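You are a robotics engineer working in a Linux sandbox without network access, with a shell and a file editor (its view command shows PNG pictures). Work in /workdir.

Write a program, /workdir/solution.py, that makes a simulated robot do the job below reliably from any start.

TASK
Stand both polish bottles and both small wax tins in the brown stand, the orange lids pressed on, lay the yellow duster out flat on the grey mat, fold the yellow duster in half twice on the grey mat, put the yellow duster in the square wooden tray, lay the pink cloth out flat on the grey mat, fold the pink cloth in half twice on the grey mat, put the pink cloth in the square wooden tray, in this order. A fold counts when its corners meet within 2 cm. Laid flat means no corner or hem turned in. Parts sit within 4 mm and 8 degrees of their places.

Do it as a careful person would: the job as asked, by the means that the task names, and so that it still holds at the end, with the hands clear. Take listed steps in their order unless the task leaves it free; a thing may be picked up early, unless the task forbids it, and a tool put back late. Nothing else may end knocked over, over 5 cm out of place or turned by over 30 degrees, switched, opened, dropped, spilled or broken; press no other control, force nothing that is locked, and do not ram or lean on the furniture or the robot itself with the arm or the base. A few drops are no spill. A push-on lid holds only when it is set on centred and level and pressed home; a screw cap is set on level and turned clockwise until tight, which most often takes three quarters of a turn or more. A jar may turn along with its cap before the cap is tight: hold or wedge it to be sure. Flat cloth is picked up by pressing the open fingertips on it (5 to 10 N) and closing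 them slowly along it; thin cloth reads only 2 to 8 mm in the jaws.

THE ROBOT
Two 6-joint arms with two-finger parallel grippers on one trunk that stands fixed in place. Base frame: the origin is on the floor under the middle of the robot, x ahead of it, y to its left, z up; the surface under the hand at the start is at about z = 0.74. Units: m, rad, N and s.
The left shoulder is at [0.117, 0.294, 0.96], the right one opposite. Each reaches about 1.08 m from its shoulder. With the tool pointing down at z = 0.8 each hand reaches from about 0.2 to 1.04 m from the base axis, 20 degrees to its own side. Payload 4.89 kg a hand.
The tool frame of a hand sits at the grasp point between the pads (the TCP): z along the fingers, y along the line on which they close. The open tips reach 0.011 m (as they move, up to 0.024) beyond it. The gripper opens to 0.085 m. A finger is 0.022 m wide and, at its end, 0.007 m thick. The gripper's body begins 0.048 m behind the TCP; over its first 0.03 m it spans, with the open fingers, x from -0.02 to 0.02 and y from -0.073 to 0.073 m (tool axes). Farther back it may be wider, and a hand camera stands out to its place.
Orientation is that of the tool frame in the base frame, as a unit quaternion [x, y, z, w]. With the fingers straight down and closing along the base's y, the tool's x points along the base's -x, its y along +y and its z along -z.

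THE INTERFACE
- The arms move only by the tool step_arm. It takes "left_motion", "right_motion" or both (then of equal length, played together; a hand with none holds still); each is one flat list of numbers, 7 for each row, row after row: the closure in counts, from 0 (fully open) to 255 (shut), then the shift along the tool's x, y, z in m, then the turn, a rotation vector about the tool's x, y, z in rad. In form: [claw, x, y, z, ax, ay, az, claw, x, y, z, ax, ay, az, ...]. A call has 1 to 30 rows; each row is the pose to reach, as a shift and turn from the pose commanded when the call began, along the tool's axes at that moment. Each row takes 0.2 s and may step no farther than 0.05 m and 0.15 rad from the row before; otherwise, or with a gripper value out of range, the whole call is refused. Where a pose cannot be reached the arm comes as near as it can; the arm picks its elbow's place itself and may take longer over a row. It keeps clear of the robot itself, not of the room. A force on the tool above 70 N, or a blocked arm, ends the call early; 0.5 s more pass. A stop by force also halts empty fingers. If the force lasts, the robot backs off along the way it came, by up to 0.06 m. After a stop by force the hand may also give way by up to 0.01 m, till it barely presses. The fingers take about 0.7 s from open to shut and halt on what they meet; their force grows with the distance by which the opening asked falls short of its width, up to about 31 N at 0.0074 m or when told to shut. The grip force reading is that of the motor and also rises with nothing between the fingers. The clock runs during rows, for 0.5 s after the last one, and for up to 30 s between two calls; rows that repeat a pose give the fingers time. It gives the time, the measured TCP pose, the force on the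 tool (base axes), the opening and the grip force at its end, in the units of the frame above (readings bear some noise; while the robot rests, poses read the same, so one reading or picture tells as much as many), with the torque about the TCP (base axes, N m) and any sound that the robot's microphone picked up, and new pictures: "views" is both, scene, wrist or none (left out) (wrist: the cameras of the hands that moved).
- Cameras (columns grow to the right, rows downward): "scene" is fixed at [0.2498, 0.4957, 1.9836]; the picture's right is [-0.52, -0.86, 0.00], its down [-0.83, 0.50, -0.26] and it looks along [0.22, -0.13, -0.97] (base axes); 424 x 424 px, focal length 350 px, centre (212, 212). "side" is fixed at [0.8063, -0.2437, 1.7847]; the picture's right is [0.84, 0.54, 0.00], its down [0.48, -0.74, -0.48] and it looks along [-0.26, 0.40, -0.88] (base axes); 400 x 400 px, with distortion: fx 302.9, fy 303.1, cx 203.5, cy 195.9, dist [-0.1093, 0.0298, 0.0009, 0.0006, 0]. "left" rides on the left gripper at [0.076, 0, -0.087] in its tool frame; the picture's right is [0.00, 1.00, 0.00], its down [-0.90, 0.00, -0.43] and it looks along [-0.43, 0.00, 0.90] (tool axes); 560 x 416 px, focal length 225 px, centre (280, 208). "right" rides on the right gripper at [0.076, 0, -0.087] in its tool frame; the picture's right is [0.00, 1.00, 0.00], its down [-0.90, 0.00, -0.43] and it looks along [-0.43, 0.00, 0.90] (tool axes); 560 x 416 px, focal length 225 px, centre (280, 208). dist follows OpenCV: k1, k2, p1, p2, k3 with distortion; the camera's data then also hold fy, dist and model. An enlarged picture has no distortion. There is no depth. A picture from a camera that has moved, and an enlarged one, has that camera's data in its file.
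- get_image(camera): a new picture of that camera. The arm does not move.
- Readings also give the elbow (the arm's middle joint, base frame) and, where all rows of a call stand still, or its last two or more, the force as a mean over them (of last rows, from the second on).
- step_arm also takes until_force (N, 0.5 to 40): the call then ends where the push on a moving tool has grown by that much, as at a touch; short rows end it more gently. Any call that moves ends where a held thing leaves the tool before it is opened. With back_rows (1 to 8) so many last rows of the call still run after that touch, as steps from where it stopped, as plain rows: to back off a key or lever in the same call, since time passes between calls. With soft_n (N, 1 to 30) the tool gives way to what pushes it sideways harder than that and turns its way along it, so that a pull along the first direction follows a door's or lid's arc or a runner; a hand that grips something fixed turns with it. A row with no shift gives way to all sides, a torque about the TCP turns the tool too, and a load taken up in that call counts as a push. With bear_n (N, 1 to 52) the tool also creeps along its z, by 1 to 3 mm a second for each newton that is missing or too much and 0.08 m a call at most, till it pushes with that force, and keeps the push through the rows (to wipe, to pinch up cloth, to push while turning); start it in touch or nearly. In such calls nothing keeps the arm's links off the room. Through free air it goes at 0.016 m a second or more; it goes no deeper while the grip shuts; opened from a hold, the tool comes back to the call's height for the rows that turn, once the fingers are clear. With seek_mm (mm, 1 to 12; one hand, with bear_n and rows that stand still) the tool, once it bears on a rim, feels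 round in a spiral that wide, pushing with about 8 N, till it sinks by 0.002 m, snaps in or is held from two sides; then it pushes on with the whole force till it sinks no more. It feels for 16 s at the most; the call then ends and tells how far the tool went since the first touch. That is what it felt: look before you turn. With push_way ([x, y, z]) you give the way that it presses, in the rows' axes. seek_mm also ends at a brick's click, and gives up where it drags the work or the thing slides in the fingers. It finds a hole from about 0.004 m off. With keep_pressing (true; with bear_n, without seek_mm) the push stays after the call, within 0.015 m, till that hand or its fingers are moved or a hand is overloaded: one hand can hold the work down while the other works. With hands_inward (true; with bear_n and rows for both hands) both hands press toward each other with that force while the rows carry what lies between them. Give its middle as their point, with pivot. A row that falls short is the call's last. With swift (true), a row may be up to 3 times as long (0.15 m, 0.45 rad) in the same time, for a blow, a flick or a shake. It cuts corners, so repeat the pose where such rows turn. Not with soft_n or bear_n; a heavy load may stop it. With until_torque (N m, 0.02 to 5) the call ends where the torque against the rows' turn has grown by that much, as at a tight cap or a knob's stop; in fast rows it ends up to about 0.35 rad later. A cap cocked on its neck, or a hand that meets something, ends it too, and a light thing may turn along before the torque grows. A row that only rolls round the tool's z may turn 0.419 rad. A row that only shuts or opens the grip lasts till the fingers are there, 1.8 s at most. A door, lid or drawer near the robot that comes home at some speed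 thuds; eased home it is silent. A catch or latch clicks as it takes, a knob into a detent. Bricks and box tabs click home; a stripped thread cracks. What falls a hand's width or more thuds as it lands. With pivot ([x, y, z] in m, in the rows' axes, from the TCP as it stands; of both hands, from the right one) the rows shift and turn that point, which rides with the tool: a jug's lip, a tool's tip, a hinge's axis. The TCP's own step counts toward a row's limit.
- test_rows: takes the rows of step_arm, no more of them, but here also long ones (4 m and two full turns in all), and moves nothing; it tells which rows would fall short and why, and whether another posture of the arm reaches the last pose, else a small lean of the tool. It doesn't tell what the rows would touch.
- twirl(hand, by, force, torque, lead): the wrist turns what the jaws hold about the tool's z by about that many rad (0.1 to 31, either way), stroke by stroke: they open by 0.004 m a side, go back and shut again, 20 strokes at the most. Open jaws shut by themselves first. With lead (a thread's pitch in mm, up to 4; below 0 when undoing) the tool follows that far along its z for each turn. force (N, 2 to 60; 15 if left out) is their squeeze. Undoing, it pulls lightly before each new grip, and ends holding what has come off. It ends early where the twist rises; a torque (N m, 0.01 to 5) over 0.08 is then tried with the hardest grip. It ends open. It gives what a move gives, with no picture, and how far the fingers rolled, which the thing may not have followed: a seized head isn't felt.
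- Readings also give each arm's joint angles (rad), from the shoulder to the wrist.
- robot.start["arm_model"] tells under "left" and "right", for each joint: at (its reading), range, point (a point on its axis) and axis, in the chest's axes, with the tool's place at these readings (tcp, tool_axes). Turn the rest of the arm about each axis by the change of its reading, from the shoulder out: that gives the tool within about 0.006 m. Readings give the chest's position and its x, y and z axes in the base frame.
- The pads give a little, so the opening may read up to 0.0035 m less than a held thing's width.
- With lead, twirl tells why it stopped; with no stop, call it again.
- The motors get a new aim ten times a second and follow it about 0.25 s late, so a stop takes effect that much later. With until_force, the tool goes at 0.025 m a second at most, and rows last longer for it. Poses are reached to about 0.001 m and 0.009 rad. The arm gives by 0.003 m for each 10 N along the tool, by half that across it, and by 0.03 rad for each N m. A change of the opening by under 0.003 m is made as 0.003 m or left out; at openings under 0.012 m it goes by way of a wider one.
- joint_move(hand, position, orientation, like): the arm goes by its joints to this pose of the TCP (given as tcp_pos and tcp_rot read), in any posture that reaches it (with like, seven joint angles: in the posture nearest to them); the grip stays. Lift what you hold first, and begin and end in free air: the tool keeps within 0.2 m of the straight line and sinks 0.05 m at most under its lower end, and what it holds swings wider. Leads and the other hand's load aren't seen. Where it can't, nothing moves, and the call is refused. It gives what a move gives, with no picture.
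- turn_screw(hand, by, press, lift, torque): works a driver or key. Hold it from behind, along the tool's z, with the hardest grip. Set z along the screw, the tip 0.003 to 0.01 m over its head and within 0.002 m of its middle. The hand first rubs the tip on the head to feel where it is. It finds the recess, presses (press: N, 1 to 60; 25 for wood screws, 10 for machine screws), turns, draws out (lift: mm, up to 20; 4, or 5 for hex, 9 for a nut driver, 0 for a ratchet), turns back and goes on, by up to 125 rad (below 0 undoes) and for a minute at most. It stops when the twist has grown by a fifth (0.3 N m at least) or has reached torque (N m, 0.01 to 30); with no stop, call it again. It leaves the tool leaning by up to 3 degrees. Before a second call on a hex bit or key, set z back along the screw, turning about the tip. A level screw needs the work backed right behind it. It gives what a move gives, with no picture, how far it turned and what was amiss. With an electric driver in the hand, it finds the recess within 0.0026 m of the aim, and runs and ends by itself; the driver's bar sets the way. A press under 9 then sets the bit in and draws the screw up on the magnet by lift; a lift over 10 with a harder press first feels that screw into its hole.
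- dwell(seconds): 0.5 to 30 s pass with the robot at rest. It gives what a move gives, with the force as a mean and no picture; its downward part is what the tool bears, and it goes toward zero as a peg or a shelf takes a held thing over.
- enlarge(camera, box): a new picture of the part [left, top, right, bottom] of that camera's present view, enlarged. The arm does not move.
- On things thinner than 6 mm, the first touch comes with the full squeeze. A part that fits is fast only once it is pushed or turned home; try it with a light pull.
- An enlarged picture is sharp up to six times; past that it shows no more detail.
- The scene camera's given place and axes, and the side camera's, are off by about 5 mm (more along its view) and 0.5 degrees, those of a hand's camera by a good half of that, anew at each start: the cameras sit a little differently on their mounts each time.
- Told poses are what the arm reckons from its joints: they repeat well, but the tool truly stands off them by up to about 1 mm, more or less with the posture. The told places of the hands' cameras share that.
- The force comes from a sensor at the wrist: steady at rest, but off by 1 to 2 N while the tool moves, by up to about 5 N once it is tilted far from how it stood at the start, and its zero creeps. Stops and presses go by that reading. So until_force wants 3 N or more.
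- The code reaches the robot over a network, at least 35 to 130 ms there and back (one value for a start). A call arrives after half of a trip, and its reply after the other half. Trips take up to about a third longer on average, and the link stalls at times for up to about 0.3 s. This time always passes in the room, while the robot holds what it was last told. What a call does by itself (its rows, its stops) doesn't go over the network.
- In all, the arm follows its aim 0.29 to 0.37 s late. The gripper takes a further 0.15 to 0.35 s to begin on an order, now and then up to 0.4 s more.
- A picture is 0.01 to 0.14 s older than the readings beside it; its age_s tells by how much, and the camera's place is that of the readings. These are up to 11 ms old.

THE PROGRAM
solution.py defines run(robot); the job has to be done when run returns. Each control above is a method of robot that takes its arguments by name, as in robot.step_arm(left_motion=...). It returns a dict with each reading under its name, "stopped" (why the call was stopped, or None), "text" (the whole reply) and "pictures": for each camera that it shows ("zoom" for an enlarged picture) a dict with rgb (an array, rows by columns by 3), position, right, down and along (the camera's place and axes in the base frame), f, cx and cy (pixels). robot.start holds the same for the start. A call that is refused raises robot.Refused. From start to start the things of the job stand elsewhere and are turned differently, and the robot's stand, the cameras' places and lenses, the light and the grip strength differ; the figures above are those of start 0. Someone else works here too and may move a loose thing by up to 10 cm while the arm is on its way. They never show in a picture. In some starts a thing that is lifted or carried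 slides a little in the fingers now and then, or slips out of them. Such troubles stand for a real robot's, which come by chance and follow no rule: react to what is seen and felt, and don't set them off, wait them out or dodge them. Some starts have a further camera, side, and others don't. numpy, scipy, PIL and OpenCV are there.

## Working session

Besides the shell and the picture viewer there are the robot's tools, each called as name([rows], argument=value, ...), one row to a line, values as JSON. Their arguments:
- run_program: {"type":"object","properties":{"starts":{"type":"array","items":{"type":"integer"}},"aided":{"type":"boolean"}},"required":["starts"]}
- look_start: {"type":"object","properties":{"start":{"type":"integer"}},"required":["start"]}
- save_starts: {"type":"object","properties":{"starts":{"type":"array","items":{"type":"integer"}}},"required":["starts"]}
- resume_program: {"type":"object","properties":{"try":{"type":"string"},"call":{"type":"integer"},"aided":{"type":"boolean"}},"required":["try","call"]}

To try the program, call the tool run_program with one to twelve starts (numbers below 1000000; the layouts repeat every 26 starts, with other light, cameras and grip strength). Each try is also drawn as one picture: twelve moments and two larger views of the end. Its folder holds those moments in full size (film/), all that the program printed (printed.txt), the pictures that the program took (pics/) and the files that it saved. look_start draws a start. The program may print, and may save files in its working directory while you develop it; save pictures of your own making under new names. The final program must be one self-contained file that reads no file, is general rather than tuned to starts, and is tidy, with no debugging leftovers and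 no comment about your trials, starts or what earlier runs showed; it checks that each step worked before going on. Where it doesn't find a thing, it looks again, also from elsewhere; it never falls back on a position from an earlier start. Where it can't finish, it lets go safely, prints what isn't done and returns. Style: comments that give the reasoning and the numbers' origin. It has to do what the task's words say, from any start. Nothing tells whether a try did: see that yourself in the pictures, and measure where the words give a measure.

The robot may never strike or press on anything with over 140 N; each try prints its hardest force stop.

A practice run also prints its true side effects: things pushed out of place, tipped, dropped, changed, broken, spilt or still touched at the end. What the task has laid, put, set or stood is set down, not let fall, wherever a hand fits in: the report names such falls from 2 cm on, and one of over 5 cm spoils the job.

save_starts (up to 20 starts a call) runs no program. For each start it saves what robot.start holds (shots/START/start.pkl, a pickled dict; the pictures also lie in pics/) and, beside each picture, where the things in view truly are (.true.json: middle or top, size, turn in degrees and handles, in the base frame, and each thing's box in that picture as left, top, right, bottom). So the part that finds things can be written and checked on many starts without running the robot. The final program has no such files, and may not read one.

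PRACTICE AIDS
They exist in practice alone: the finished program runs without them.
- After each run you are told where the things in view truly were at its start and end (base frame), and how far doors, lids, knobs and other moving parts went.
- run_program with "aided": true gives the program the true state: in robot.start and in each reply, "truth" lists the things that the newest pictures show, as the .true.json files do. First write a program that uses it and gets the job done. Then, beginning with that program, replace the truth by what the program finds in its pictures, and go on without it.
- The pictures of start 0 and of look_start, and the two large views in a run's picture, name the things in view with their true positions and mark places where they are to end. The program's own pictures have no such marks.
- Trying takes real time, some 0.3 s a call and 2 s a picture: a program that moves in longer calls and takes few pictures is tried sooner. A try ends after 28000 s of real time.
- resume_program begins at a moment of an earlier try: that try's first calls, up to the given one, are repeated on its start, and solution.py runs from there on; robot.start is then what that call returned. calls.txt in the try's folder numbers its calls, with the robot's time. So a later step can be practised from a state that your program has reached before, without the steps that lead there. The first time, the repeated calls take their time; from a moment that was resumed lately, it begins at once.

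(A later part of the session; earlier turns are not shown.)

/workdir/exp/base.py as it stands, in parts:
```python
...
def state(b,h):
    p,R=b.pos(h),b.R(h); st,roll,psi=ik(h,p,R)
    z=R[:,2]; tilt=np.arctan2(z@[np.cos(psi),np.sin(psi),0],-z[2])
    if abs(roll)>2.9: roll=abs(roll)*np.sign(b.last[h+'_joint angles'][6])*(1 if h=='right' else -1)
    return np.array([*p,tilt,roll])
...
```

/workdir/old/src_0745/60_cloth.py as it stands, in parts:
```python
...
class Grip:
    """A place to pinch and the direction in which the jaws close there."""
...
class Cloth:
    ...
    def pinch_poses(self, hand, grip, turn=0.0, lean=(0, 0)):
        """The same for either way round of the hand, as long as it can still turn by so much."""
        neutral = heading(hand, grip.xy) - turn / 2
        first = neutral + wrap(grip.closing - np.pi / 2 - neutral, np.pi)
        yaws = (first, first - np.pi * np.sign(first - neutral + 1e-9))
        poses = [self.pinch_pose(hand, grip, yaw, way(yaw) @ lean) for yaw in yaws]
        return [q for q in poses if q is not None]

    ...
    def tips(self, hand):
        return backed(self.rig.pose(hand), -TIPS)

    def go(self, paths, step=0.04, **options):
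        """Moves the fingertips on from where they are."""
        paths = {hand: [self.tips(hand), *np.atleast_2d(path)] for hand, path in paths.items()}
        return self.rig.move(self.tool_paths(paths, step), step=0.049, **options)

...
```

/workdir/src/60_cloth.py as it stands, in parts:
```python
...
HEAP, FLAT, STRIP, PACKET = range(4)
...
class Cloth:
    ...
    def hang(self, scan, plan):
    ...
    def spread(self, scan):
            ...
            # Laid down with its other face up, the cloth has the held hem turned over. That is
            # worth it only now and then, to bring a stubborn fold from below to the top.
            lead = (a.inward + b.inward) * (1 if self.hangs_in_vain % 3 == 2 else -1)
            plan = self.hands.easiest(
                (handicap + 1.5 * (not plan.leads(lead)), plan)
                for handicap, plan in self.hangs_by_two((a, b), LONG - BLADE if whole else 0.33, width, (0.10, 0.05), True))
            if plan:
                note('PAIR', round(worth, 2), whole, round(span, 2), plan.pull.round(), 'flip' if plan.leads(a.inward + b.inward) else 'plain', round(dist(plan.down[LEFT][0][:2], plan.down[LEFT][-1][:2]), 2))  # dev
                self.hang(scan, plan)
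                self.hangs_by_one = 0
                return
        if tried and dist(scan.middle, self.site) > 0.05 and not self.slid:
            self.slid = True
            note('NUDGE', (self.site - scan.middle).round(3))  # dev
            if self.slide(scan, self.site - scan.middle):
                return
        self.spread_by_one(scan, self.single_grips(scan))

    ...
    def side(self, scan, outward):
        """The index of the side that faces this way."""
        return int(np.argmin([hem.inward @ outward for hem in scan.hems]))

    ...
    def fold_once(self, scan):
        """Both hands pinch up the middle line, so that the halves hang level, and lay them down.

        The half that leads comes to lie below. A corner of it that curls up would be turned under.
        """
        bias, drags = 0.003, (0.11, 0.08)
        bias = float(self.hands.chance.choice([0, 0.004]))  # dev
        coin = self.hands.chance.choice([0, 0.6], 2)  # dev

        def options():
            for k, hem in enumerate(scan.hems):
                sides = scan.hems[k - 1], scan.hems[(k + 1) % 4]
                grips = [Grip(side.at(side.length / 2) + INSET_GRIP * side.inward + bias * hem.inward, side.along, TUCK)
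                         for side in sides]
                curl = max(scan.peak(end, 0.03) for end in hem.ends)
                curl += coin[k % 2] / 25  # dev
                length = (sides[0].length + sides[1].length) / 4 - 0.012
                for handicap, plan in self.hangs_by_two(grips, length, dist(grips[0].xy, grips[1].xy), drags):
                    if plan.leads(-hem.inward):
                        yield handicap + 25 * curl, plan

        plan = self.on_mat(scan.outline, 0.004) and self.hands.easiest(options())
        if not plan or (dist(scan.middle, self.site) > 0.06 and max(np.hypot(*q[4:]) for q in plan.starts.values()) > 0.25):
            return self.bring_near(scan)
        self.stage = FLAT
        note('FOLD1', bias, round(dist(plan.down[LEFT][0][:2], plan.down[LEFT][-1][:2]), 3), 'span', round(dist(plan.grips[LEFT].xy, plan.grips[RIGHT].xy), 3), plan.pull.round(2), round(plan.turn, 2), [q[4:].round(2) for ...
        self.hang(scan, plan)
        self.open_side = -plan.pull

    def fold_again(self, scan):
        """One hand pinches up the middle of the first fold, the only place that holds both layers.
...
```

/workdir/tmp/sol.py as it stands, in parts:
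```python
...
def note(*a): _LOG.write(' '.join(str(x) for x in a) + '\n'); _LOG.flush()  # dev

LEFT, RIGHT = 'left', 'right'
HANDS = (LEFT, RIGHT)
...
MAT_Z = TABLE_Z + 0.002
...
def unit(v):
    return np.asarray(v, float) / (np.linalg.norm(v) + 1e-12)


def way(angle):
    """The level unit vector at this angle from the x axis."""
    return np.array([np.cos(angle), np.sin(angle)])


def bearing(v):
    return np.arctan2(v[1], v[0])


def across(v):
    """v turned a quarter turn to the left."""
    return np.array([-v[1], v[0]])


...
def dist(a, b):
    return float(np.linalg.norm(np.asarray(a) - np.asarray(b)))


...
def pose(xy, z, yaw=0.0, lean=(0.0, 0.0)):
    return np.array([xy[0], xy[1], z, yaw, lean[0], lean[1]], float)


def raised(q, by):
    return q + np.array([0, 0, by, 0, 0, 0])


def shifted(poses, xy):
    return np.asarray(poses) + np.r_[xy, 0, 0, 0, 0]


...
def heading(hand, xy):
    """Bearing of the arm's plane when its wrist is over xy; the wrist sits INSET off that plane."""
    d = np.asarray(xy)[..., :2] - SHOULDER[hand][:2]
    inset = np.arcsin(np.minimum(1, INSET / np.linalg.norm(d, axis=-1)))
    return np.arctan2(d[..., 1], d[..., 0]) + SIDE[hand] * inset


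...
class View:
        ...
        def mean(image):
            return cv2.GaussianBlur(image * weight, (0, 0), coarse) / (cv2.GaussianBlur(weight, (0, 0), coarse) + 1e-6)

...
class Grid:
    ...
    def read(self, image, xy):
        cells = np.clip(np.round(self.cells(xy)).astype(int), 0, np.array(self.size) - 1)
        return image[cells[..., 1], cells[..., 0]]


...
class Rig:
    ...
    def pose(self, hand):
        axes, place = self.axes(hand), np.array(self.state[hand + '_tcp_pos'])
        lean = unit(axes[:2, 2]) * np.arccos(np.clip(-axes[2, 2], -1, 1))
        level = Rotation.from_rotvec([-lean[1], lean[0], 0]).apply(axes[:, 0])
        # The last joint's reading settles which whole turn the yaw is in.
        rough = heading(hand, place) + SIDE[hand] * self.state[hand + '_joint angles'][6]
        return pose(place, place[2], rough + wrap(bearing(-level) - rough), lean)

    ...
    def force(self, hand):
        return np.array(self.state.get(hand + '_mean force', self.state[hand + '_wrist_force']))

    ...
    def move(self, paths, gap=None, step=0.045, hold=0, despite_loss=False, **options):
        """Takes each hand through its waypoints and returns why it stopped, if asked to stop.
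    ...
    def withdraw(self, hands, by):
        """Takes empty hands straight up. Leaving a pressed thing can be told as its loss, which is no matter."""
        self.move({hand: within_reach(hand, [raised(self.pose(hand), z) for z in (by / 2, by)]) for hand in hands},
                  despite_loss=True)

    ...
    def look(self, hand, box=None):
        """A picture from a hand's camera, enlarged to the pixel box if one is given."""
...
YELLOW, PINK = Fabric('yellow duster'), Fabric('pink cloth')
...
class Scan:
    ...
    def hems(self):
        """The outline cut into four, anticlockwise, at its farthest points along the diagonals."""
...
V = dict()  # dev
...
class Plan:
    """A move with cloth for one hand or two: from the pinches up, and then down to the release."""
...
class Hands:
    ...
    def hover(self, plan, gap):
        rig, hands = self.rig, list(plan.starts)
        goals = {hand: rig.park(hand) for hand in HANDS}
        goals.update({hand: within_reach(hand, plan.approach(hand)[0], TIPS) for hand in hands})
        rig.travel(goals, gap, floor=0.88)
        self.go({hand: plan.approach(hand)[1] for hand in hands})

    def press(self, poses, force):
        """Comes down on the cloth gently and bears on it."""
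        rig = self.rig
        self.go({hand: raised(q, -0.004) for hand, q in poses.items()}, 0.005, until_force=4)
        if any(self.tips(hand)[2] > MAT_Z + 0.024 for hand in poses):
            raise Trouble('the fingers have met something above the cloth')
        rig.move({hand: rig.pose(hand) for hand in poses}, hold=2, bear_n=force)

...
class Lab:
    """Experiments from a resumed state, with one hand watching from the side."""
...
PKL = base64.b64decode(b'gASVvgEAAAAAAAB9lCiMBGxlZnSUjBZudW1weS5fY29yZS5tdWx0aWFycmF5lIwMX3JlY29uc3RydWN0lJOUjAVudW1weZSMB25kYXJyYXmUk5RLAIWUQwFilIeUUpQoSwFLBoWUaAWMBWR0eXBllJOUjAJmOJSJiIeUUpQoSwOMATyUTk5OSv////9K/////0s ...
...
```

```bash
cd /workdir && cat src/50_scan.py; cat exp/e4.py; cat exp/lab.py
```

```text
# ---------------------------------------------------------------------------------------------
# Seeing a cloth: its outline and its height, from several views of one hand camera
# ---------------------------------------------------------------------------------------------
@dataclass(frozen=True)
class Fabric:
    name: str

    def colour(self, red, blue, light):
        """By log colour ratios against the mat. Where the pink one's stripes cross it is nearly
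        neutral, but twice as bright as the mat."""
        if self is YELLOW:
            return (blue < -0.55) & (red > 0.03) & (red < -0.45 * blue)
        return (red > np.where(light > 0.45, 0.035, 0.11)) & (blue > -0.085)


YELLOW, PINK = Fabric('yellow duster'), Fabric('pink cloth')
SHORT, LONG = 0.293, 0.315      # the sides of either cloth, measured in pictures of it lying flat
STEP = 0.002        # spacing of the points of an outline


def sweep_heights(views, cloths, grid, levels):
    """For each cell the level on which the views' fine textures agree best, and how well.

    The cloth's edge and its shadow would drown the weave, so the texture is taken apart from them.
    """
    grains = []
    for view, cloth in zip(views, cloths):
        sizes = np.array([0.00078, 0.0033]) * view.lens[0, 0] / (view.place[2] - levels[0])     # the weave's, in pixels
        grains.append((view.grain(cloth, *sizes) + view.grain(~cloth, *sizes)) * view.free())
    scores = []
    for z in levels:
        maps = [grid.draw(view, grain, z) for view, grain in zip(views, grains)]
        joint, apart = sum(maps) ** 2, sum(m * m for m in maps)
        ratios = [cv2.GaussianBlur(joint, (0, 0), window) / (cv2.GaussianBlur(apart, (0, 0), window) + 0.05)
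                  for window in np.array([0.0025, 0.006]) / grid.cell]
        scores.append((sum(ratios) / 2 - 1) / (len(views) - 1))
    scores = np.array(scores)
    best = np.clip(scores.argmax(axis=0), 1, len(levels) - 2)
    samples = [np.take_along_axis(scores, (best + k)[None], 0)[0] for k in (-1, 0, 1)]
    return np.interp(best + peak_shift(*samples), np.arange(len(levels)), levels), samples[1]


def largest_patch(mask):
    """The largest connected part of a mask, with its holes filled, and its contour in cells."""
    mask = cv2.morphologyEx(mask.astype(np.uint8), cv2.MORPH_OPEN, np.ones((3, 3), np.uint8))
    contours = cv2.findContours(mask, cv2.RETR_EXTERNAL, cv2.CHAIN_APPROX_NONE)[0]
    if not contours:
        raise Trouble('the cloth is not in view')
    contour = max(contours, key=cv2.contourArea)
    return cv2.drawContours(np.zeros_like(mask), [contour], 0, 1, -1) > 0, contour[:, 0]


@dataclass
class Corner:
    """A tip of the outline. merit, 0 to 1, tells how much it looks like a bare corner of the cloth."""
    index: int
    xy: np.ndarray
    arms: tuple     # the ways that the outline takes from here, forward and backward
    angle: float
    merit: float


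def crossing(a, b):
    """Where two lines meet, each given as a point and a direction."""
    normals = np.array([across(a[1]), across(b[1])])
    return np.linalg.lstsq(normals, [normals[0] @ a[0], normals[1] @ b[0]], rcond=None)[0]


class Hem:
    """One of the four sides of a cloth that lies more or less open, or of a folded one."""

    def __init__(self, points, rim):
        self.points, self.rim = points, rim
        core = np.float32(points[len(points) // 8:-(len(points) // 8)] * 1000)
        line = cv2.fitLine(core, cv2.DIST_L1, 0, 0.01, 0.01).ravel().astype(float)
        self.along = line[:2] * np.sign(line[:2] @ (points[-1] - points[0]))
        self.inward = across(self.along)
        self.line = (line[2:] / 1000, self.along)

    def join(self, before, after):
        """Its ends are where its line meets those of its neighbours."""
        self.ends = np.array([crossing(before.line, self.line), crossing(self.line, after.line)])
        self.length = dist(*self.ends)
        self.middle = self.ends.mean(axis=0)

    def at(self, run):
        """The point of the outline that far along from the first end."""
        return self.points[np.argmin(np.abs((self.points - self.ends[0]) @ self.along - run))]


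class Scan:
    """The cloth as it lies. The outline runs anticlockwise; rim is the height just inside it."""

    def __init__(self, views, grey, fabric, centre, half, floor=MAT_Z):
        self.views, self.grey, self.fabric = views, grey, fabric
        self.grid = grid = Grid(centre, half, 0.001)
        levels = floor + np.r_[np.arange(-0.006, 0.03, 0.001), np.arange(0.03, 0.07, 0.0015)]
        cloths = [cv2.morphologyEx(fabric.colour(*view.chroma(grey)).astype(np.uint8), cv2.MORPH_CLOSE,
                                   np.ones((3, 3), np.uint8)) > 0 for view in views]
        z, self.trust = sweep_heights(views, cloths, grid, levels)
        z = cv2.medianBlur(z.astype(np.float32), 5)
        seen = [grid.draw(view, view.free(), z) for view in views]
        votes = sum(s * grid.draw(view, np.float32(cloth), z) for view, cloth, s in zip(views, cloths, seen))
        self.mask, contour = largest_patch(cv2.GaussianBlur(votes / np.maximum(sum(seen), 1), (0, 0), 1) > 0.55)
        self.photo = grid.draw(views[0], views[0].rgb, z)  # dev
        self.area = self.mask.sum() * grid.cell ** 2
        self.middle = grid.points()[self.mask].mean(axis=0)
        self.height = z - self.ground(z, floor)
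        self.trace(contour)
        self.corners = self.find_corners()

    def ground(self, z, floor):
        """The bare surface round the cloth as the cameras see it, so that their errors cancel."""
        gap = cv2.distanceTransform((~self.mask).astype(np.uint8), cv2.DIST_L2, 3) * self.grid.cell
        bare = (gap > 0.012) & (gap < 0.05) & (self.trust > 0.5) & (np.abs(z - floor) < 0.005)
        if bare.sum() < 2000:
            return floor
        terms = np.dstack([self.grid.points() - self.middle, np.ones(z.shape)])
        fit = least_squares(lambda c: terms[bare][::7] @ c - z[bare][::7], [0, 0, floor], loss='cauchy', f_scale=0.001)
        return terms @ fit.x

    def trace(self, contour):
        line = self.grid.xy(contour[::-1] if cv2.contourArea(contour, oriented=True) < 0 else contour)
        line = sum(np.roll(line, k, axis=0) for k in range(-2, 3)) / 5
        line = np.vstack([line, line[:1]])
        run = np.r_[0, np.cumsum(np.linalg.norm(np.diff(line, axis=0), axis=1))]
        marks = np.arange(0, run[-1] - STEP / 2, STEP)
        self.outline = np.column_stack([np.interp(marks, run, line[:, k]) for k in (0, 1)])
        chord = np.roll(self.outline, -4, axis=0) - np.roll(self.outline, 4, axis=0)
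        self.inward = across(chord.T).T / np.linalg.norm(chord, axis=1, keepdims=True)
        self.rim, self.band = self.inside(0.004, 0.012), self.inside(0.008, 0.024)

    def inside(self, near, far):
        """For each point of the outline, the cloth's height between two distances inward."""
        heights = np.median([self.grid.read(self.height, self.outline + depth * self.inward)
                             for depth in np.linspace(near, far, 5)], axis=0)
        return np.median([np.roll(heights, k) for k in range(-3, 4)], axis=0)

    def stretch(self, start, count, values=None):
        """count points of the outline (or their values) from start on; backward if count < 0."""
        values = self.outline if values is None else values
        return values[(start + np.sign(count) * np.arange(abs(count))) % len(values)]

    def find_corners(self):
        ahead, behind = (np.roll(self.outline, -k, axis=0) - self.outline for k in (9, -9))
        angles = (bearing(behind.T) - bearing(ahead.T)) % (2 * np.pi)
        least = np.min([np.roll(angles, k) for k in range(-8, 9)], axis=0)
        corners = []
        for index in np.flatnonzero((angles == least) & (angles < 2.5)):
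            arms, wobble, lines = [], 0, []
            for sense in (1, -1):
                points = self.stretch(index + 3 * sense, 15 * sense)
                arm = unit(points[-4:].mean(axis=0) - points[:4].mean(axis=0))
                wobble = max(wobble, np.ptp(points @ across(arm)))
                arms.append(arm)
                lines.append((points.mean(axis=0), arm))
            angle = (bearing(arms[1]) - bearing(arms[0])) % (2 * np.pi)
            meet = crossing(*lines)
            blunt = dist(meet, self.outline[index])
            rim = np.percentile(self.stretch(index - 14, 29, self.rim), 80)
            # A bare corner is square, sharp, straight-sided and lies low; a fold stands over 10 mm high.
            doubt = np.array([(abs(angle - np.pi / 2) - 0.12) / 0.3, (blunt - 0.004) / 0.005,
                              (wobble - 0.002) / 0.004, (rim - 0.004) / 0.005])
            merit = float(np.exp(-np.sum(np.maximum(doubt, 0) ** 2)))
            corners.append(Corner(index, meet if blunt < 0.005 else self.outline[index], tuple(arms), angle, merit))
        return corners

    @cached_property
    def hems(self):
        """The outline cut into four, anticlockwise, at its farthest points along the diagonals."""
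        tilt = np.radians(cv2.minAreaRect(np.float32(self.outline * 1000))[2])
        cuts = [int(np.argmax(self.outline @ way(tilt + (k + 0.5) * np.pi / 2))) for k in range(4)]
        counts = np.maximum((np.roll(cuts, -1) - cuts) % len(self.outline), 12) + 1
        hems = [Hem(self.stretch(cut, n), self.stretch(cut, n, self.rim)) for cut, n in zip(cuts, counts)]
        for k, hem in enumerate(hems):
            hem.join(hems[k - 1], hems[(k + 1) % 4])
        return hems

    def lack(self, corner):
        """How far the outline stays from a point where there should be a corner."""
        return np.linalg.norm(self.outline - corner, axis=1).min()

    def peak(self, near, radius):
        """The cloth's greatest height round a point, bar the highest tenth, which may be noise."""
        inside = self.mask & (np.linalg.norm(self.grid.points() - near, axis=2) < radius) & (self.trust > 0.3)
        return np.percentile(self.height[inside], 90) if inside.any() else 0.0

    def picture(self, truth=None, marks=()):  # dev
        a = self.photo[:, :, ::-1].copy()  # dev
        b = cv2.applyColorMap(np.clip((self.height + 0.002) / 0.024 * 255, 0, 255).astype('u1'), cv2.COLORMAP_TURBO)  # dev
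        b[~self.mask] //= 3  # dev
        px = lambda p: tuple(int(round(x)) for x in self.grid.cells(np.array(p)[:2]))  # dev
        for p, r in zip(self.outline, self.rim):  # dev
            cv2.circle(a, px(p), 0, (0, 255, 0) if r < 0.005 else (255, 255, 0) if r < 0.008 else (0, 0, 255), -1)  # dev
        for c in self.corners:  # dev
            cv2.putText(a, '%d' % (c.merit * 99), px(c.xy), 0, 0.45, (255, 255, 255), 1)  # dev
        for i, p in enumerate(truth['own_corners'] if truth else []):  # dev
            cv2.circle(b, px(p), 5, (255, 255, 255), 1); cv2.putText(b, '%d' % i, px(np.array(p)[:2] + 0.005), 0, 0.45, (255, 255, 255), 1)  # dev
        for p, d in marks:  # dev
            cv2.line(a, px(p - d), px(p + d), (255, 0, 0), 2)  # dev
        pad = lambda m: cv2.copyMakeBorder(m, *[max(0, x) for n in m.shape[:2] for x in ((520 - n) // 2, 520 - n - (520 - n) // 2)], 0)[:520, :520]  # dev
        return np.vstack([pad(a), pad(b)])  # dev


@dataclass
class Flaw:
    """A place where a flat cloth would reach, and how far inward of it the cloth really begins."""
    xy: np.ndarray
    inward: np.ndarray
    depth: float
    offset: np.ndarray      # from the cloth's middle

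    def among(self, treated):
        """Whether it has been treated before and has not got much better since."""
        same = [old for old in treated if old.inward @ self.inward > 0.8 and dist(old.offset, self.offset) < 0.06]
        return bool(same) and self.depth > min(old.depth for old in same) - 0.009


class Sheet:
    """The rectangle that the cloth would cover if all of it lay flat.

    Where the cloth is short, either of two opposite sides could be the one that is turned in. A
    true hem lies lower than a fold, and a side that has been ironed in vain is likelier a true hem.
    """

    def __init__(self, scan, ironed=()):
        self.scan = scan
        trust = 1 / (1 + (np.maximum(scan.band, 0) / 0.007) ** 2)
        trust *= 1 + 0.35 * np.any([scan.inward @ flaw.inward > 0.9 for flaw in ironed], axis=0)
        best = -np.inf
        sides = np.array([SHORT, LONG])
        for hem, half, anchor in itertools.product(scan.hems, (sides / 2, sides[::-1] / 2), np.ndindex(2, 2)):
            axes = np.array([hem.along, hem.inward])
            local = scan.outline @ axes.T
            low, high = np.percentile(local, [6, 94], axis=0)
            middle = np.where(anchor, high - half, low + half)
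            out = (np.abs(local - middle) - half).max(axis=1)
            score = trust @ np.exp(-(out / 0.004) ** 2) - 2 * np.sum(out > 0.007)
            if score > best:
                best, self.axes, self.half, self.middle, self.beyond = score, axes, half, middle @ axes, out.max()

    def clip(self, xy, margin):
        return self.middle + np.clip(self.axes @ (xy - self.middle), margin - self.half, self.half - margin) @ self.axes

    def flaws(self, ironed):
        """Deepest first, 7 cm apart. A corner that is turned in is short by 14 mm or more, a hem
        by 20 mm. One that has been ironed may still curl up, and be short by up to 15 mm."""
        runs = np.linspace(-1, 1, 13)
        spots = {(a, b) for run in runs for end in (-1, 1) for a, b in ((run, end), (end, run))}
        found = []
        for spot in sorted(spots):
            xy = self.middle + (self.half * spot) @ self.axes
            edge = self.scan.outline[np.argmin(np.linalg.norm(self.scan.outline - xy, axis=1))]
            flaw = Flaw(xy, unit(edge - xy), dist(edge, xy), xy - self.middle)
            limit = 0.0155 if any(dist(old.offset, flaw.offset) < 0.05 for old in ironed) else 0.012
            if flaw.depth > limit and not self.scan.grid.read(self.scan.mask, xy):
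                found.append(flaw)
        flaws = []
        for flaw in sorted(found, key=lambda flaw: -flaw.depth):
            if all(dist(flaw.xy + flaw.depth * flaw.inward, other.xy + other.depth * other.inward) > 0.07 for other in flaws):
                flaws.append(flaw)
        return flaws


def run(robot):
    L = Lab(robot, PKL, YELLOW, (0.55, 0.365)); rig, hands, c = L.rig, L.hands, L.c
    scan = c.scan(); sheet = Sheet(scan)
    ax = sheet.axes[np.argmax(np.abs(sheet.axes[:, 0]))]; ax = ax * np.sign(ax[0]); ay = across(ax)
    def truth():
        rig.look(LEFT, [130, 100, 430, 330])
        return np.array(next(t for t in rig.truth if t['name'] == c.fabric.name)['own_corners'])
    def torque(h): return np.array(rig.state[h + '_ft_torque'])
    first = True
    for off, gap, force, tilt in [(0, 0.036, 6, 0), (0.053, 0.036, 6, 0.02), (-0.053, 0.036, 6, -0.02), (0.09, 0.036, 10, 0), (-0.09, 0.036, 10, 0.02), (0.026, 0.05, 10, 0), (-0.026, 0.05, 6, 0)]:
        if not first: mid = t1[:, :2].mean(axis=0) + bias
        else: mid = sheet.middle
        grips = {h: Grip(mid + off * ax + SIDE[h] * (LONG / 2 - 0.016) * ay, ax, gap, force, tilt) for h in HANDS}
        starts = {h: min(hands.pinch_poses(h, g), key=lambda q: abs(q[3] - heading(h, q))) for h, g in grips.items()}
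        plan = Plan(grips, starts, {}, {}, ax)
        if first: hands.hover(plan, gap)
        else: rig.move(hands.tool_paths({h: [hands.tips(h), raised(starts[h], 0.03)] for h in HANDS}, 0.04, gap), gap, hold=2)
        hands.go({h: raised(q, 0.012) for h, q in starts.items()}, hold=3)
        tq0 = {h: torque(h) for h in HANDS}; f0 = {h: rig.force(h) for h in HANDS}
        hands.press(starts, force)
        t0 = truth()
        if first: bias = mid - t0[:, :2].mean(axis=0)
        first = False
        def bal(): return [round(float((torque(h) - tq0[h])[:2] @ ay), 3) for h in HANDS], [round(float((rig.force(h) - f0[h])[:2] @ ax), 1) for h in HANDS], [round(float((rig.force(h) - f0[h])[2]), 1) for h in HANDS]
        note('PINCH', off, gap, force, tilt, 'lean', [round(float(rig.pose(h)[4:] @ ax), 4) for h in HANDS], 'tq/fx/fz', bal(), rig.state['time'])
        for share in (0.7, 0.35, 0):
            rig.move({h: np.r_[rig.pose(h), share * gap] for h in HANDS}, bear_n=force)
            d = (truth() - t0)[:, :2] @ ax * 1000
            note('   ', share, 'L %.0f %.0f  R %.0f %.0f' % (d[2], d[3], d[1], d[0]), [rig.gap(h) for h in HANDS], bal(), rig.state['time'])
        rig.move({h: [np.r_[rig.pose(h), s * gap] for s in (0.5, 1.0)] for h in HANDS}, bear_n=force, despite_loss=True)
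        rig.withdraw(HANDS, 0.035)
        t1 = truth(); d = (t1 - t0)[:, :2] @ ax * 1000
        note('    open', 'L %.0f %.0f  R %.0f %.0f' % (d[2], d[3], d[1], d[0]))
    rig.withdraw(HANDS, 0.06)
    c.scan()
    note(rig.state['text'])


class Lab:
    """Experiments from a resumed state, with one hand watching from the side."""
    def __init__(self, robot, pkl, fabric, place):
        self.rig = rig = Rig(robot)
        rig.mount, rig.grey, rig.mat = pickle.loads(pkl)
        rig.corner = rig.mat + WALLS
        for h in HANDS: rig.opening[h] = min(JAW, rig.gap(h))
        st = rig.mat + [-0.015, -0.411]
        rig.keep_clear_of('stand', st, way(np.pi / 2), STAND_HALF, SEAT[LID] + LID.height)
        rig.keep_clear_of('bottles', st + [0, -0.07], way(np.pi / 2), (0.05, 0.02), SEAT[BOTTLE] + BOTTLE.height)
        self.hands = Hands(rig); self.tray = Tray(rig); self.tray.along = way(np.pi / 2)
        self.c = Cloth(rig, self.hands, self.tray, fabric); self.c.place = np.array(place)
        self.n = 0; self.eye = None

    def watch(self, hand, xy, d, far=0.2):
        self.eye, self.at = hand, np.r_[xy, MAT_Z + 0.02]
        psi = heading(hand, xy - far * d)
        q = pose(xy - far * d, 0.80, psi + wrap(bearing(d) - psi), 0.35 * d)
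        try:
            self.rig.travel({hand: q}, JAW, floor=0.86)
        except Trouble as e:
            note('no watch', e)

    def snap(self, tag, half=0.07, at=None):
        rig, h = self.rig, self.eye
        if h is None: return
        axes = rig.axes(h)
        local = ((self.at if at is None else at) - rig.state[h + '_tcp_pos'] - axes @ CAMERA_AT) @ (axes @ CAMERA_AXES.T)
        u, v = 225 * local[:2] / local[2] + [280, 208]; r = 225 * half / local[2]
        box = [max(u - r, 0), max(v - 0.74 * r, 0), min(u + r, 559), min(v + 0.74 * r, 415)]
        im = rig.look(h, box).rgb[::-1, ::-1, ::-1].copy()
        t = next((t for t in rig.truth or [] if t['name'] == self.c.fabric.name), None)
        cv2.putText(im, tag, (5, 20), 0, 0.7, (255, 255, 255), 2)
        cv2.imwrite('snap_%02d.png' % self.n, im); self.n += 1
        c = t and np.array(t['own_corners'])
        note('snap', tag, rig.state['time'], [(round(rig.gap(x), 4), self.hands.tips(x)[:3].round(4), rig.force(x)) for x in HANDS if x != h][0], t and ((c - c[0] * [1, 1, 0] - [0, 0, MAT_Z]) * 1000).round().astype(int).tolist())

    def pinch(self, hand, grip, yaw, force=6, snaps=True):
        rig, hands = self.rig, self.hands
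        q = pose(grip.xy, MAT_Z, yaw, grip.tilt * grip.inward)
        rig.travel({hand: within_reach(hand, raised(q, 0.06), TIPS)}, grip.gap, floor=0.86)
        hands.go({hand: raised(q, 0.035)})
        hands.press({hand: q}, force)
        if snaps: self.snap('pressed')
        shares = np.linspace(0, 1, int(grip.gap / 0.004) + 1)[1:]
        base = rig.pose(hand)
        for part in np.array_split(shares, 2 if snaps else 1):
            rig.move({hand: [np.r_[shifted(at_height(base, rig.pose(hand)[2]), t * (grip.held - grip.xy)), (1 - t) * grip.gap] for t in part]}, bear_n=force)
            if snaps: self.snap('closing')
        hands.go({hand: [raised(hands.tips(hand), z) for z in (0.004, 0.008, 0.012, 0.025)]})
        self.snap('lifted')

    def release(self, hand, pull, gap=0.014, back=0.045):
        rig, hands = self.rig, self.hands
        self.snap('laid')
        rig.move({hand: raised(rig.pose(hand), 0.004)}, gap, despite_loss=True)
        self.snap('opened')
        q = rig.pose(hand)
        rig.move({hand: [shifted(raised(q, 0.004), back * pull), shifted(raised(q, 0.03), (back + 0.02) * pull)]}, step=0.008, despite_loss=True)
        self.snap('gone')
        rig.withdraw([hand], 0.08)
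        self.snap('later')

    def eyes(self, tag, hands=HANDS):
        for h in hands:
            im = self.rig.look(h, [130, 90, 430, 312]).rgb[:, :, ::-1].copy()
            cv2.putText(im, tag + ' ' + h[0], (5, 20), 0, 0.7, (255, 255, 255), 2)
            cv2.imwrite('snap_%02d.png' % self.n, im); self.n += 1
        self.tell(tag)

    def tell(self, tag):
        rig = self.rig
        t = next((t for t in rig.truth or [] if t['name'] == self.c.fabric.name), None)
        c = t and np.array(t['own_corners'])
        note('snap', tag, rig.state['time'], [round(rig.gap(x), 4) for x in HANDS], t and ((c - c[0] * [1, 1, 0] - [0, 0, MAT_Z]) * 1000).round().astype(int).tolist())

    def halve(self, scan, points, along, length, bias, gap=0.036, only=None):
        """centre-lift by two points; the leading half is longer by 2*bias"""
        c = self.c
        def options():
            for sense in (1, -1):
                grips = [Grip(p - sense * bias * along, along, gap) for p in points]
                for handicap, plan in c.hangs_by_two(grips, length - 0.015, dist(*points), 0.08):
                    if way(bearing(plan.pull) - plan.turn) @ along * sense > 0 and (only is None or (plan.pull @ only > 0.9 and abs(plan.turn) < 0.7)):
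                        yield handicap, plan
        plan = self.hands.easiest(options())
        note('HALVE', plan.pull.round(2), round(plan.turn, 2), {h: q.round(3) for h, q in plan.starts.items()})
        c.show(scan, plan)
        return plan

    def do(self, plan, look=True, pinch=None):
        rig, hands, c = self.rig, self.hands, self.c
        hs = list(plan.starts)
        if pinch: pinch(plan)
        else: hands.pinch(plan)
        if look: self.eyes('lifted', hs)
        hands.go(plan.up, 0.03)
        if look: self.eyes('up', hs)
        hands.go(plan.down, 0.03)
        if look: self.eyes('laid', hs)
        rig.set_gap(hs, max(g.gap for g in plan.grips.values()), despite_loss=True)
        rig.withdraw(hs, 0.09)
        c.place = np.mean([p[-1][:2] for p in plan.down.values()], axis=0) - 0.075 * plan.pull

    def shut(self, plan, force=6):
        rig, hands = self.rig, self.hands
        gap = max(g.gap for g in plan.grips.values())
        hands.press(plan.starts, force)
        rig.move({h: [np.r_[shifted(rig.pose(h), t * (g.held - g.xy)), (1 - t) * gap] for t in (0.33, 0.67, 1)] for h, g in plan.grips.items()}, bear_n=force)
        hands.go({h: [raised(hands.tips(h), z) for z in (0.004, 0.008, 0.012, 0.025)] for h in plan.starts})

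    def carry(self, scan, grip, length, pull, centre, roll=0.0, side=None, eye=LEFT):
        """right hand alone; roll leans the tool about the closing line toward `side`"""
        rig, hands, c = self.rig, self.hands, self.c
        drag = 0.06
        plan = hands.easiest(hands.hangs({RIGHT: grip}, length, 0, centre - (length / 2 + drag) * pull, pull, drag))
        note('CARRY', plan.pull.round(2), round(plan.turn, 2), plan.starts[RIGHT].round(3), plan.down[RIGHT][-1].round(3))
        c.show(scan, plan)
        hands.hover(plan, grip.gap)
        hands.press(plan.starts, 6); self.eyes('pressed', [RIGHT])
        self.shut(plan); self.eyes('lifted', [RIGHT])
        hands.go(plan.up, 0.03); self.eyes('up', [RIGHT])
        self.far_eye('up', hands.tips(RIGHT)[:3] - [0, 0, 0.08])
        hands.go(plan.down, 0.03); self.eyes('laid', [RIGHT])
        rig.set_gap([RIGHT], grip.gap, despite_loss=True)
        rig.withdraw([RIGHT], 0.09)
        c.place = centre

    def far_eye(self, tag, at, hand=LEFT):
        rig = self.rig
        d = unit(at[:2] - rig.pose(hand)[:2])
        psi = heading(hand, at[:2] - 0.26 * d)
        try:
            rig.travel({hand: within_reach(hand, pose(at[:2] - 0.26 * d, 0.84, psi + wrap(bearing(d) - psi), 0.9 * d))}, JAW, floor=0.86)
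        except Trouble as e:
            note('no watch', e); return
        self.eye = hand
        self.snap(tag, 0.15, at)
        rig.travel({hand: rig.park(hand)}, JAW)
```

```bash
cd /workdir && cat tmp/mkd.py tmp/ed.py && python3 - <<'E'
import re
p='src/60_cloth.py'; s=open(p).read()
s=s.replace("bias = float(self.hands.chance.choice([0, 0.004]))  # dev","bias = V.get('bias', float(self.hands.chance.choice([0, 0.004])))  # dev")
s=s.replace("""        self.hang(scan, plan)
        self.open_side = -plan.pull
""","""        if self.truth: self.bottom = list(np.argsort(np.array(self.truth['own_corners'])[:, :2] @ way(bearing(plan.pull) - plan.turn))[2:])  # dev
        self.hang(scan, plan)
        self.open_side = -plan.pull
""")
open(p,'w').write(s)
E
cat > exp/e5.py <<'E'


def run(robot):
    L = Lab(robot, PKL, YELLOW, (0.55, 0.365)); rig, hands, c = L.rig, L.hands, L.c
    V['bias'] = 0.010
    def truth(h=LEFT):
        rig.look(h, [130, 100, 430, 330])
        return np.array(next(t for t in rig.truth if t['name'] == c.fabric.name)['own_corners'])
    for _ in range(3):
        scan = c.scan(); c.fold_once(scan)
        if c.stage == FLAT: break
    scan = c.scan()
    t = np.array(c.truth['own_corners']); bot = c.bottom; top = [i for i in range(4) if i not in bot]
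    pair = {i: min(bot, key=lambda j: dist(t[i], t[j])) for i in top}
    out = -scan.hems[c.side(scan, c.open_side)].inward; al = across(out)
    ax = np.array([out, al])
    def errs(t): return [((t[i] - t[j])[:2] @ ax.T * 1000).round().tolist() for i, j in pair.items()]
    note('top', top, 'bot', bot, 'out', out, 'errs', errs(t))
    def slide(spots, shifts, force, gap=0.02, closing=None, first=True):
        grips = {h: Grip(spots[h], closing, gap, force) for h in spots}
        starts = {h: min(hands.pinch_poses(h, g), key=lambda q: abs(q[3] - heading(h, q))) for h, g in grips.items()}
        plan = Plan(grips, starts, {}, {}, out)
        h0 = list(spots)[0]
        if first: hands.hover(plan, gap)
        else: hands.go({h: raised(q, 0.025) for h, q in starts.items()})
        t0 = truth(h0)
        hands.press(starts, force)
        p0 = {h: rig.pose(h) for h in spots}
        rig.move({h: shifted(rig.pose(h), shifts[h]) for h in spots}, step=0.004, hold=1, despite_loss=True, bear_n=force)
        t1 = truth(h0)
        note('  moved', [((rig.pose(h) - p0[h])[:2] @ ax.T * 1000).round(1) for h in spots], [rig.force(h) for h in spots], [round(hands.tips(h)[2], 4) for h in spots])
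        rig.withdraw(list(spots), 0.04)
        t2 = truth(h0)
        f = lambda a: ((a - t0)[:, :2] @ ax.T * 1000).round().astype(int).tolist()
        note('  pressed', f(t1), 'released', f(t2), 'z', ((t2[:, 2] - MAT_Z) * 1000).round(), 'errs', errs(t2), rig.state['time'])
        return t2
    who = dict(zip(HANDS, sorted(top, key=lambda i: -t[i][1])))
    if abs(t[top[0]][1] - t[top[1]][1]) < 0.1: who = dict(zip(HANDS, sorted(top, key=lambda i: -t[i][0])))
    def spots(t):
        mid = t[top, :2].mean(axis=0)
        return {h: t[i, :2] - 0.04 * out + 0.04 * unit(mid - t[i, :2]) for h, i in who.items()}
    def fix(t): return {h: (t[pair[i]] - t[i])[:2] for h, i in who.items()}
    note('A pull'); t = slide(spots(t), {h: 0.016 * out for h in HANDS}, 3, closing=out)
    note('B push'); t = slide(spots(t), {h: -0.012 * out for h in HANDS}, 3, closing=out, first=False)
    note('C side'); t = slide(spots(t), {h: 0.012 * al for h in HANDS}, 3, closing=out, first=False)
    note('D fix'); t = slide(spots(t), fix(t), 2, closing=out, first=False)
    rig.withdraw(HANDS, 0.06)
    scan = c.scan(); c.stage = STRIP
    c.fold_again(scan)
    scan = c.scan(); t = np.array(c.truth['own_corners'])
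    out = -scan.hems[c.side(scan, c.open_side)].inward; al = across(out); ax = np.array([out, al])
    note('packet', ((t - t.mean(axis=0))[:, :2] @ ax.T * 1000).round().tolist(), ((t[:, 2] - MAT_Z) * 1000).round())
    spot = t[:, :2].mean(axis=0); spot = spot + 0.055 * unit(scan.middle - spot)
    note('E pull'); t = slide({RIGHT: spot}, {RIGHT: 0.012 * out}, 3, closing=out)
    note('F side'); t = slide({RIGHT: spot}, {RIGHT: 0.012 * al}, 3, closing=out, first=False)
    note('G push'); t = slide({RIGHT: spot}, {RIGHT: -0.012 * out}, 8, closing=out, first=False)
    rig.withdraw([RIGHT], 0.06)
    c.scan()
E
python3 tmp/mkd.py 024_start29 exp/e5.py
```

```text
"""mkd.py run_dir exp/x.py : builds solution.py from src + lab + rig data + x"""
import sys,subprocess,pickle,base64
raw=open(f'runs/{sys.argv[1]}/rig.pkl','rb').read()
open('tmp/rigdata.py','w').write('\nimport base64\nPKL = base64.b64decode(%r)\n'%base64.b64encode(raw))
subprocess.run(['./build.sh','exp/lab.py','tmp/rigdata.py',sys.argv[2]])
def sub(path, old, new, count=1):
    path='src/'+path if not path.startswith(('src/','tmp/','exp/')) else path
    s=open(path).read()
    assert s.count(old)>=1, (path, old[:70])
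    if count==1: assert s.count(old)==1, (path, old[:70], s.count(old))
    open(path,'w').write(s.replace(old,new))
def between(path, start, end, new):
    path='src/'+path
    s=open(path).read()
    assert s.count(start)==1,(path,start,s.count(start))
    i=s.index(start); j=s.index(end,i) if end else len(s)
    open(path,'w').write(s[:i]+new+s[j:])
```

resume_program(try="024_start29", call=313, aided=true)

```text
start 29: the program crashed; ended at 608 s after 17 calls; force stops 0; side effects: duster is still touched; picture: runs/031_start29/film.png
truly, at the start (base frame, m): small wax tin middle [0.399, -0.076, 0.758], turned 14.0 degrees; polish bottle middle [0.44, -0.148, 0.783], turned -51.0 degrees; small wax tin middle [0.496, -0.044, 0.758], turned -74.0 degrees; polish bottle middle [0.378, 0.015, 0.783], turned -159.0 degrees; orange tin lid middle [0.344, -0.177, 0.747], turned -64.0 degrees; orange tin lid middle [0.494, 0.054, 0.747], turned -16.0 degrees; yellow duster middle [0.465, 0.808, 0.759], its own corners [[0.449, 0.692, 0.742], [0.496, 0.772, 0.741], [0.451, 0.917, 0.759], [0.423, 0.727, 0.76]], 19% lying open; grey mat top [0.605, 0.355, 0.742], turned -90.0 degrees; cloth tray top [0.776, -0.075, 0.747], turned -86.0 degrees; pink cloth middle [0.734, 0.73, 0.763], its own corners [[0.707, 0.823, 0.741], [0.712, 0.777, 0.741], [0.723, 0.674, 0.783], [0.68, 0.757, 0.741]], 24% lying open; brown polish stand middle [0.59, -0.056, 0.755], turned -90.0 degrees
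truly, at the end (base frame, m): small wax tin middle [0.592, 0.035, 0.772], turned 11.0 degrees; polish bottle middle [0.59, -0.156, 0.797], turned -49.0 degrees; small wax tin middle [0.592, -0.034, 0.772], turned -29.0 degrees; polish bottle middle [0.591, -0.097, 0.797], turned -160.0 degrees; orange tin lid middle [0.592, 0.035, 0.786], turned -62.0 degrees; orange tin lid middle [0.592, -0.034, 0.786], turned -24.0 degrees; yellow duster middle [0.546, 0.357, 0.746], its own corners [[0.675, 0.208, 0.756], [0.42, 0.25, 0.768], [0.401, 0.497, 0.751], [0.696, 0.495, 0.743]], 88% lying open; grey mat top [0.605, 0.355, 0.742], turned -90.0 degrees; cloth tray top [0.776, -0.075, 0.747], turned -86.0 degrees; pink cloth middle [0.734, 0.73, 0.763], its own corners [[0.707, 0.823, 0.741], [0.712, 0.777, 0.741], [0.723, 0.674, 0.783], [0.68, 0.757, 0.741]], 24% lying open; brown polish stand middle [0.591, -0.056, 0.755], turned -90.0 degrees; square wooden tray middle [0.776, -0.075, 0.757], turned -86.0 degrees
Traceback (most recent call last):
  File "solution.py", line 2302, in run
    scan = c.scan(); c.fold_once(scan)
                     ~~~~~~~~~~~^^^^^^
  File "solution.py", line 2034, in fold_once
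    self.hang(scan, plan)
    ~~~~~~~~~^^^^^^^^^^^^
  File "solution.py", line 1829, in hang
    self.hands.pinch(plan)
    ~~~~~~~~~~~~~~~~^^^^^^
  File "solution.py", line 1507, in pinch
    raise Trouble('a pinch caught nothing')
<run_path>.Trouble: a pinch caught nothing
```

```bash
cd /workdir; d=$(ls -d runs/* | tail -1); echo $d; cut -c1-330 $d/log.txt
```

```text
runs/031_start29
scan y 1 586.6 17 area 0.0911 open 0.98 e1 293 e2 419 [0.88, 0.87, 0.35, 0.0, 0.01] [[0.682, 0.202, 0.756], [0.422, 0.231, 0.768], [0.407, 0.518, 0.752], [0.7, 0.509, 0.743]]
  plans 180 0.93
FOLD1 0.01 0.254 span 0.266 [0. 1.] 0.04 [array([ 0., -0.]), array([0., 0.])]
  bear 598.0 [(0.7423, 5.08), (0.743, 4.45)]
  shut 605.8 [(0.7434, 6.11, 0.0007), (0.7442, 6.09, 0.0031)]
  lifted 607.4 [(0.0007, 37.5), (0.0024, 10.3)]
```

```bash
cd /workdir && ls runs/031_start29 runs/031_start29/pics runs/031_start29/film; grep -h -A3 -E "FOLD1" runs/0{17,2}*/log.txt | cut -c1-170 | head -120
```

```text
runs/031_start29:
calls.txt
film
film.png
log.txt
pics
printed.txt
scan_y01.pkl
scan_y01.png
solution.py

runs/031_start29/film:
00_576s.png
01_576s.png
02_576s.png
03_607s.png
04_607s.png
05_607s.png
06_607s.png
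07_607s.png
08_607s.png
09_608s.png
10_608s.png
11_608s.png

runs/031_start29/pics:
363_left.json
363_left.png
364_left.json
364_left.png
365_zoom.json
365_zoom.png
367_zoom.json
367_zoom.png
369_zoom.json
369_zoom.png
371_zoom.json
371_zoom.png
FOLD1 A [0. 1.]
  bear 404.4 [(np.float64(0.742), np.float64(4.31)), (np.float64(0.7424), np.float64(4.88))]
  shut 407.4 [(np.float64(0.7432), 0.0007, np.float64(6.32), 0.0025), (np.float64(0.7436), 0.0003, np.float64(6.0), 0.0025)]
  lifted 408.9 [(0.0025, 24.6), (0.0025, 23.6)]
--
FOLD1 A [0. 1.]
  bear 745.5 [(np.float64(0.7422), np.float64(4.86)), (np.float64(0.7426), np.float64(4.3))]
  shut 752.9 [(np.float64(0.7432), 0.0005, np.float64(5.87), 0.0025), (np.float64(0.7439), 0.001, np.float64(5.97), 0.0025)]
  lifted 754.3 [(0.0025, 30.7), (0.0025, 26.5)]
--
FOLD1 A [-0. -1.]
  bear 375.6 [(np.float64(0.7425), np.float64(4.79)), (np.float64(0.7424), np.float64(4.48))]
  shut 382.4 [(np.float64(0.7437), 0.0005, np.float64(5.95), 0.0023), (np.float64(0.7437), 0.0009, np.float64(5.62), 0.0023)]
  lifted 384.0 [(0.0023, 39.9), (0.0023, 36.8)]
--
FOLD1 B [-0.01 -1.  ]
  bear 930.5 [(np.float64(0.7421), np.float64(4.29)), (np.float64(0.7421), np.float64(4.79))]
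  shut 937.4 [(np.float64(0.7456), 0.0008, np.float64(6.46), 0.0023), (np.float64(0.7438), 0.001, np.float64(6.05), 0.0023)]
  lifted 939.0 [(0.0023, 15.2), (0.0023, 37.9)]
--
FOLD1 B [ 1.   -0.07]
  bear 604.2 [(np.float64(0.7412), np.float64(5.09)), (np.float64(0.7419), np.float64(4.15))]
  shut 606.7 [(np.float64(0.7436), 0.0001, np.float64(4.0), 0.0023), (np.float64(0.7462), 0.0004, np.float64(8.2), 0.0044)]
  lifted 608.3 [(0.0023, 18.5), (0.0023, 35.1)]
--
FOLD1 B [-1.   -0.01]
  bear 1275.9 [(np.float64(0.7431), np.float64(4.41)), (np.float64(0.7419), np.float64(3.92))]
  shut 1281.5 [(np.float64(0.7442), 0.0007, np.float64(6.1), 0.0023), (np.float64(0.7439), 0.0011, np.float64(6.81), 0.0021)]
  lifted 1283.0 [(0.0021, 34.6), (0.0021, 30.7)]
--
FOLD1 A [0. 1.]
  bear 430.4 [(np.float64(0.7425), np.float64(5.3)), (np.float64(0.7424), np.float64(5.26))]
  shut 433.8 [(np.float64(0.744), 0.0006, np.float64(6.19), 0.0023), (np.float64(0.7438), 0.0007, np.float64(6.24), 0.0019)]
  lifted 435.3 [(0.0023, 32.9), (0.0019, 21.9)]
--
FOLD1 A [0. 1.]
  bear 763.4 [(np.float64(0.7426), np.float64(4.54)), (np.float64(0.7422), np.float64(4.3))]
  shut 766.4 [(np.float64(0.7438), 0.0002, np.float64(5.73), 0.0023), (np.float64(0.7435), 0.0009, np.float64(6.15), 0.0023)]
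  lifted 767.9 [(0.0023, 27.8), (0.0023, 28.7)]
--
FOLD1 B [-0.99  0.11]
  bear 589.1 [(np.float64(0.7425), np.float64(4.24)), (np.float64(0.7436), np.float64(4.11))]
  shut 600.5 [(np.float64(0.7438), 0.0002, np.float64(6.07), 0.0026), (np.float64(0.7447), 0.0005, np.float64(5.94), 0.0026)]
  lifted 602.0 [(0.0026, 22.2), (0.0019, 14.7)]
--
FOLD1 A [1. 0.]
  bear 1158.5 [(np.float64(0.7425), np.float64(5.27)), (np.float64(0.7435), np.float64(4.53))]
  shut 1161.2 [(np.float64(0.7438), 0.0008, np.float64(6.47), 0.0026), (np.float64(0.7448), 0.0007, np.float64(6.13), 0.0019)]
  lifted 1162.7 [(0.0026, 30.2), (0.0019, 33.5)]
--
FOLD1 A [1. 0.]
  !! 546.2 ['stops so far: 1, the hardest at 70 N']
  !! 547.4 ['stops so far: 1, the hardest at 70 N']
  !! 550.5 ['stops so far: 1, the hardest at 70 N']
--
FOLD1 A [1. 0.]
  !! 874.6 ['stops so far: 1, the hardest at 70 N']
  !! 875.8 ['stops so far: 1, the hardest at 70 N']
  !! 878.8 ['stops so far: 1, the hardest at 70 N']
--
FOLD1 B [-1.   -0.05]
  bear 532.8 [(np.float64(0.7411), np.float64(5.13)), (np.float64(0.7414), np.float64(4.47))]
  shut 535.3 [(np.float64(0.7436), 0.0013, np.float64(3.7), 0.0029), (np.float64(0.743), 0.0013, np.float64(6.8), 0.0029)]
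  lifted 536.8 [(0.0029, 9.0), (0.0029, 8.7)]
--
FOLD1 B [-1.   -0.03]
  bear 888.6 [(np.float64(0.7412), np.float64(4.5)), (np.float64(0.7414), np.float64(4.74))]
  shut 891.7 [(np.float64(0.7434), 0.001, np.float64(5.6), 0.0023), (np.float64(0.7431), 0.001, np.float64(5.4), 0.0092)]
  lifted 893.2 [(0.0023, 14.0), (0.0092, 28.7)]
--
FOLD1 B [-1.    0.02]
  bear 604.9 [(np.float64(0.7398), np.float64(4.71)), (np.float64(0.7408), np.float64(4.54))]
  shut 607.4 [(np.float64(0.7416), 0.0012, np.float64(4.6), 0.0025), (np.float64(0.7425), 0.0003, np.float64(5.9), 0.0051)]
  lifted 609.7 [(0.0025, 29.8), (0.0015, 30.0)]
--
FOLD1 B [1.   0.04]
  bear 1157.9 [(np.float64(0.7399), np.float64(5.36)), (np.float64(0.7406), np.float64(4.84))]
  shut 1160.4 [(np.float64(0.7423), 0.0009, np.float64(5.3), 0.0025), (np.float64(0.7432), 0.0005, np.float64(5.6), 0.0076)]
  lifted 1162.6 [(0.0025, 29.4), (0.0021, 29.7)]
--
FOLD1 A [0. 1.]
  bear 482.8 [(np.float64(0.7423), np.float64(4.21)), (np.float64(0.7421), np.float64(5.26))]
  shut 485.5 [(np.float64(0.7435), 0.0012, np.float64(5.88), 0.0023), (np.float64(0.7434), 0.0005, np.float64(6.01), 0.0023)]
  lifted 487.0 [(0.0023, 20.7), (0.0023, 20.7)]
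--
FOLD1 B [-1.    0.05]
  bear 861.6 [(np.float64(0.7409), np.float64(4.52)), (np.float64(0.7407), np.float64(4.89))]
  shut 864.2 [(np.float64(0.7433), 0.0014, np.float64(4.1), 0.002), (np.float64(0.7437), 0.0008, np.float64(5.5), 0.0029)]
  lifted 865.7 [(0.002, 2.4), (0.0029, 10.1)]
--
FOLD1 A [0. 1.]
  !! 561.6 ['stops so far: 1, the hardest at 70 N']
  !! 562.8 ['stops so far: 1, the hardest at 70 N']
  !! 565.9 ['stops so far: 1, the hardest at 70 N']
--
FOLD1 B [-1.    0.03]
  !! 1152.1 ['stops so far: 1, the hardest at 70 N']
  !! 1153.3 ['stops so far: 1, the hardest at 70 N']
  !! 1156.4 ['stops so far: 1, the hardest at 70 N']
--
FOLD1 0.004 0.05 [0. 1.] -0.01 [array([ 0., -0.]), array([ 0., -0.])]
  !! 499.7 ['stops so far: 1']
  !! 500.8 ['stops so far: 1']
  !! 503.8 ['stops so far: 1']
--
FOLD1 0.0 0.09 [1. 0.] -0.15 [array([-0.,  0.]), array([-0.,  0.])]
  !! 613.5 ['stops so far: 1']
  !! 614.6 ['stops so far: 1']
  !! 617.6 ['stops so far: 1']
--
FOLD1 0.004 0.09 [-0. -1.] 0.02 [array([ 0., -0.]), array([ 0., -0.])]
  bear 464.8 [(0.7421, 4.8), (0.7428, 4.78)]
  shut 471.9 [(0.7434, 5.95, 0.0023), (0.744, 6.16, 0.0023)]
  lifted 473.4 [(0.0023, 21.7), (0.0023, 15.2)]
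--
FOLD1 0.0 0.241 span 0.289 [1. 0.] -0.02 [array([0., 0.]), array([0., 0.])]
  bear 719.6 [(0.7424, 4.6), (0.7428, 4.64)]
  shut 727.0 [(0.7437, 6.03, 0.0024), (0.7444, 6.04, 0.002)]
  lifted 728.5 [(0.0024, 37.1), (0.002, 16.6)]
```

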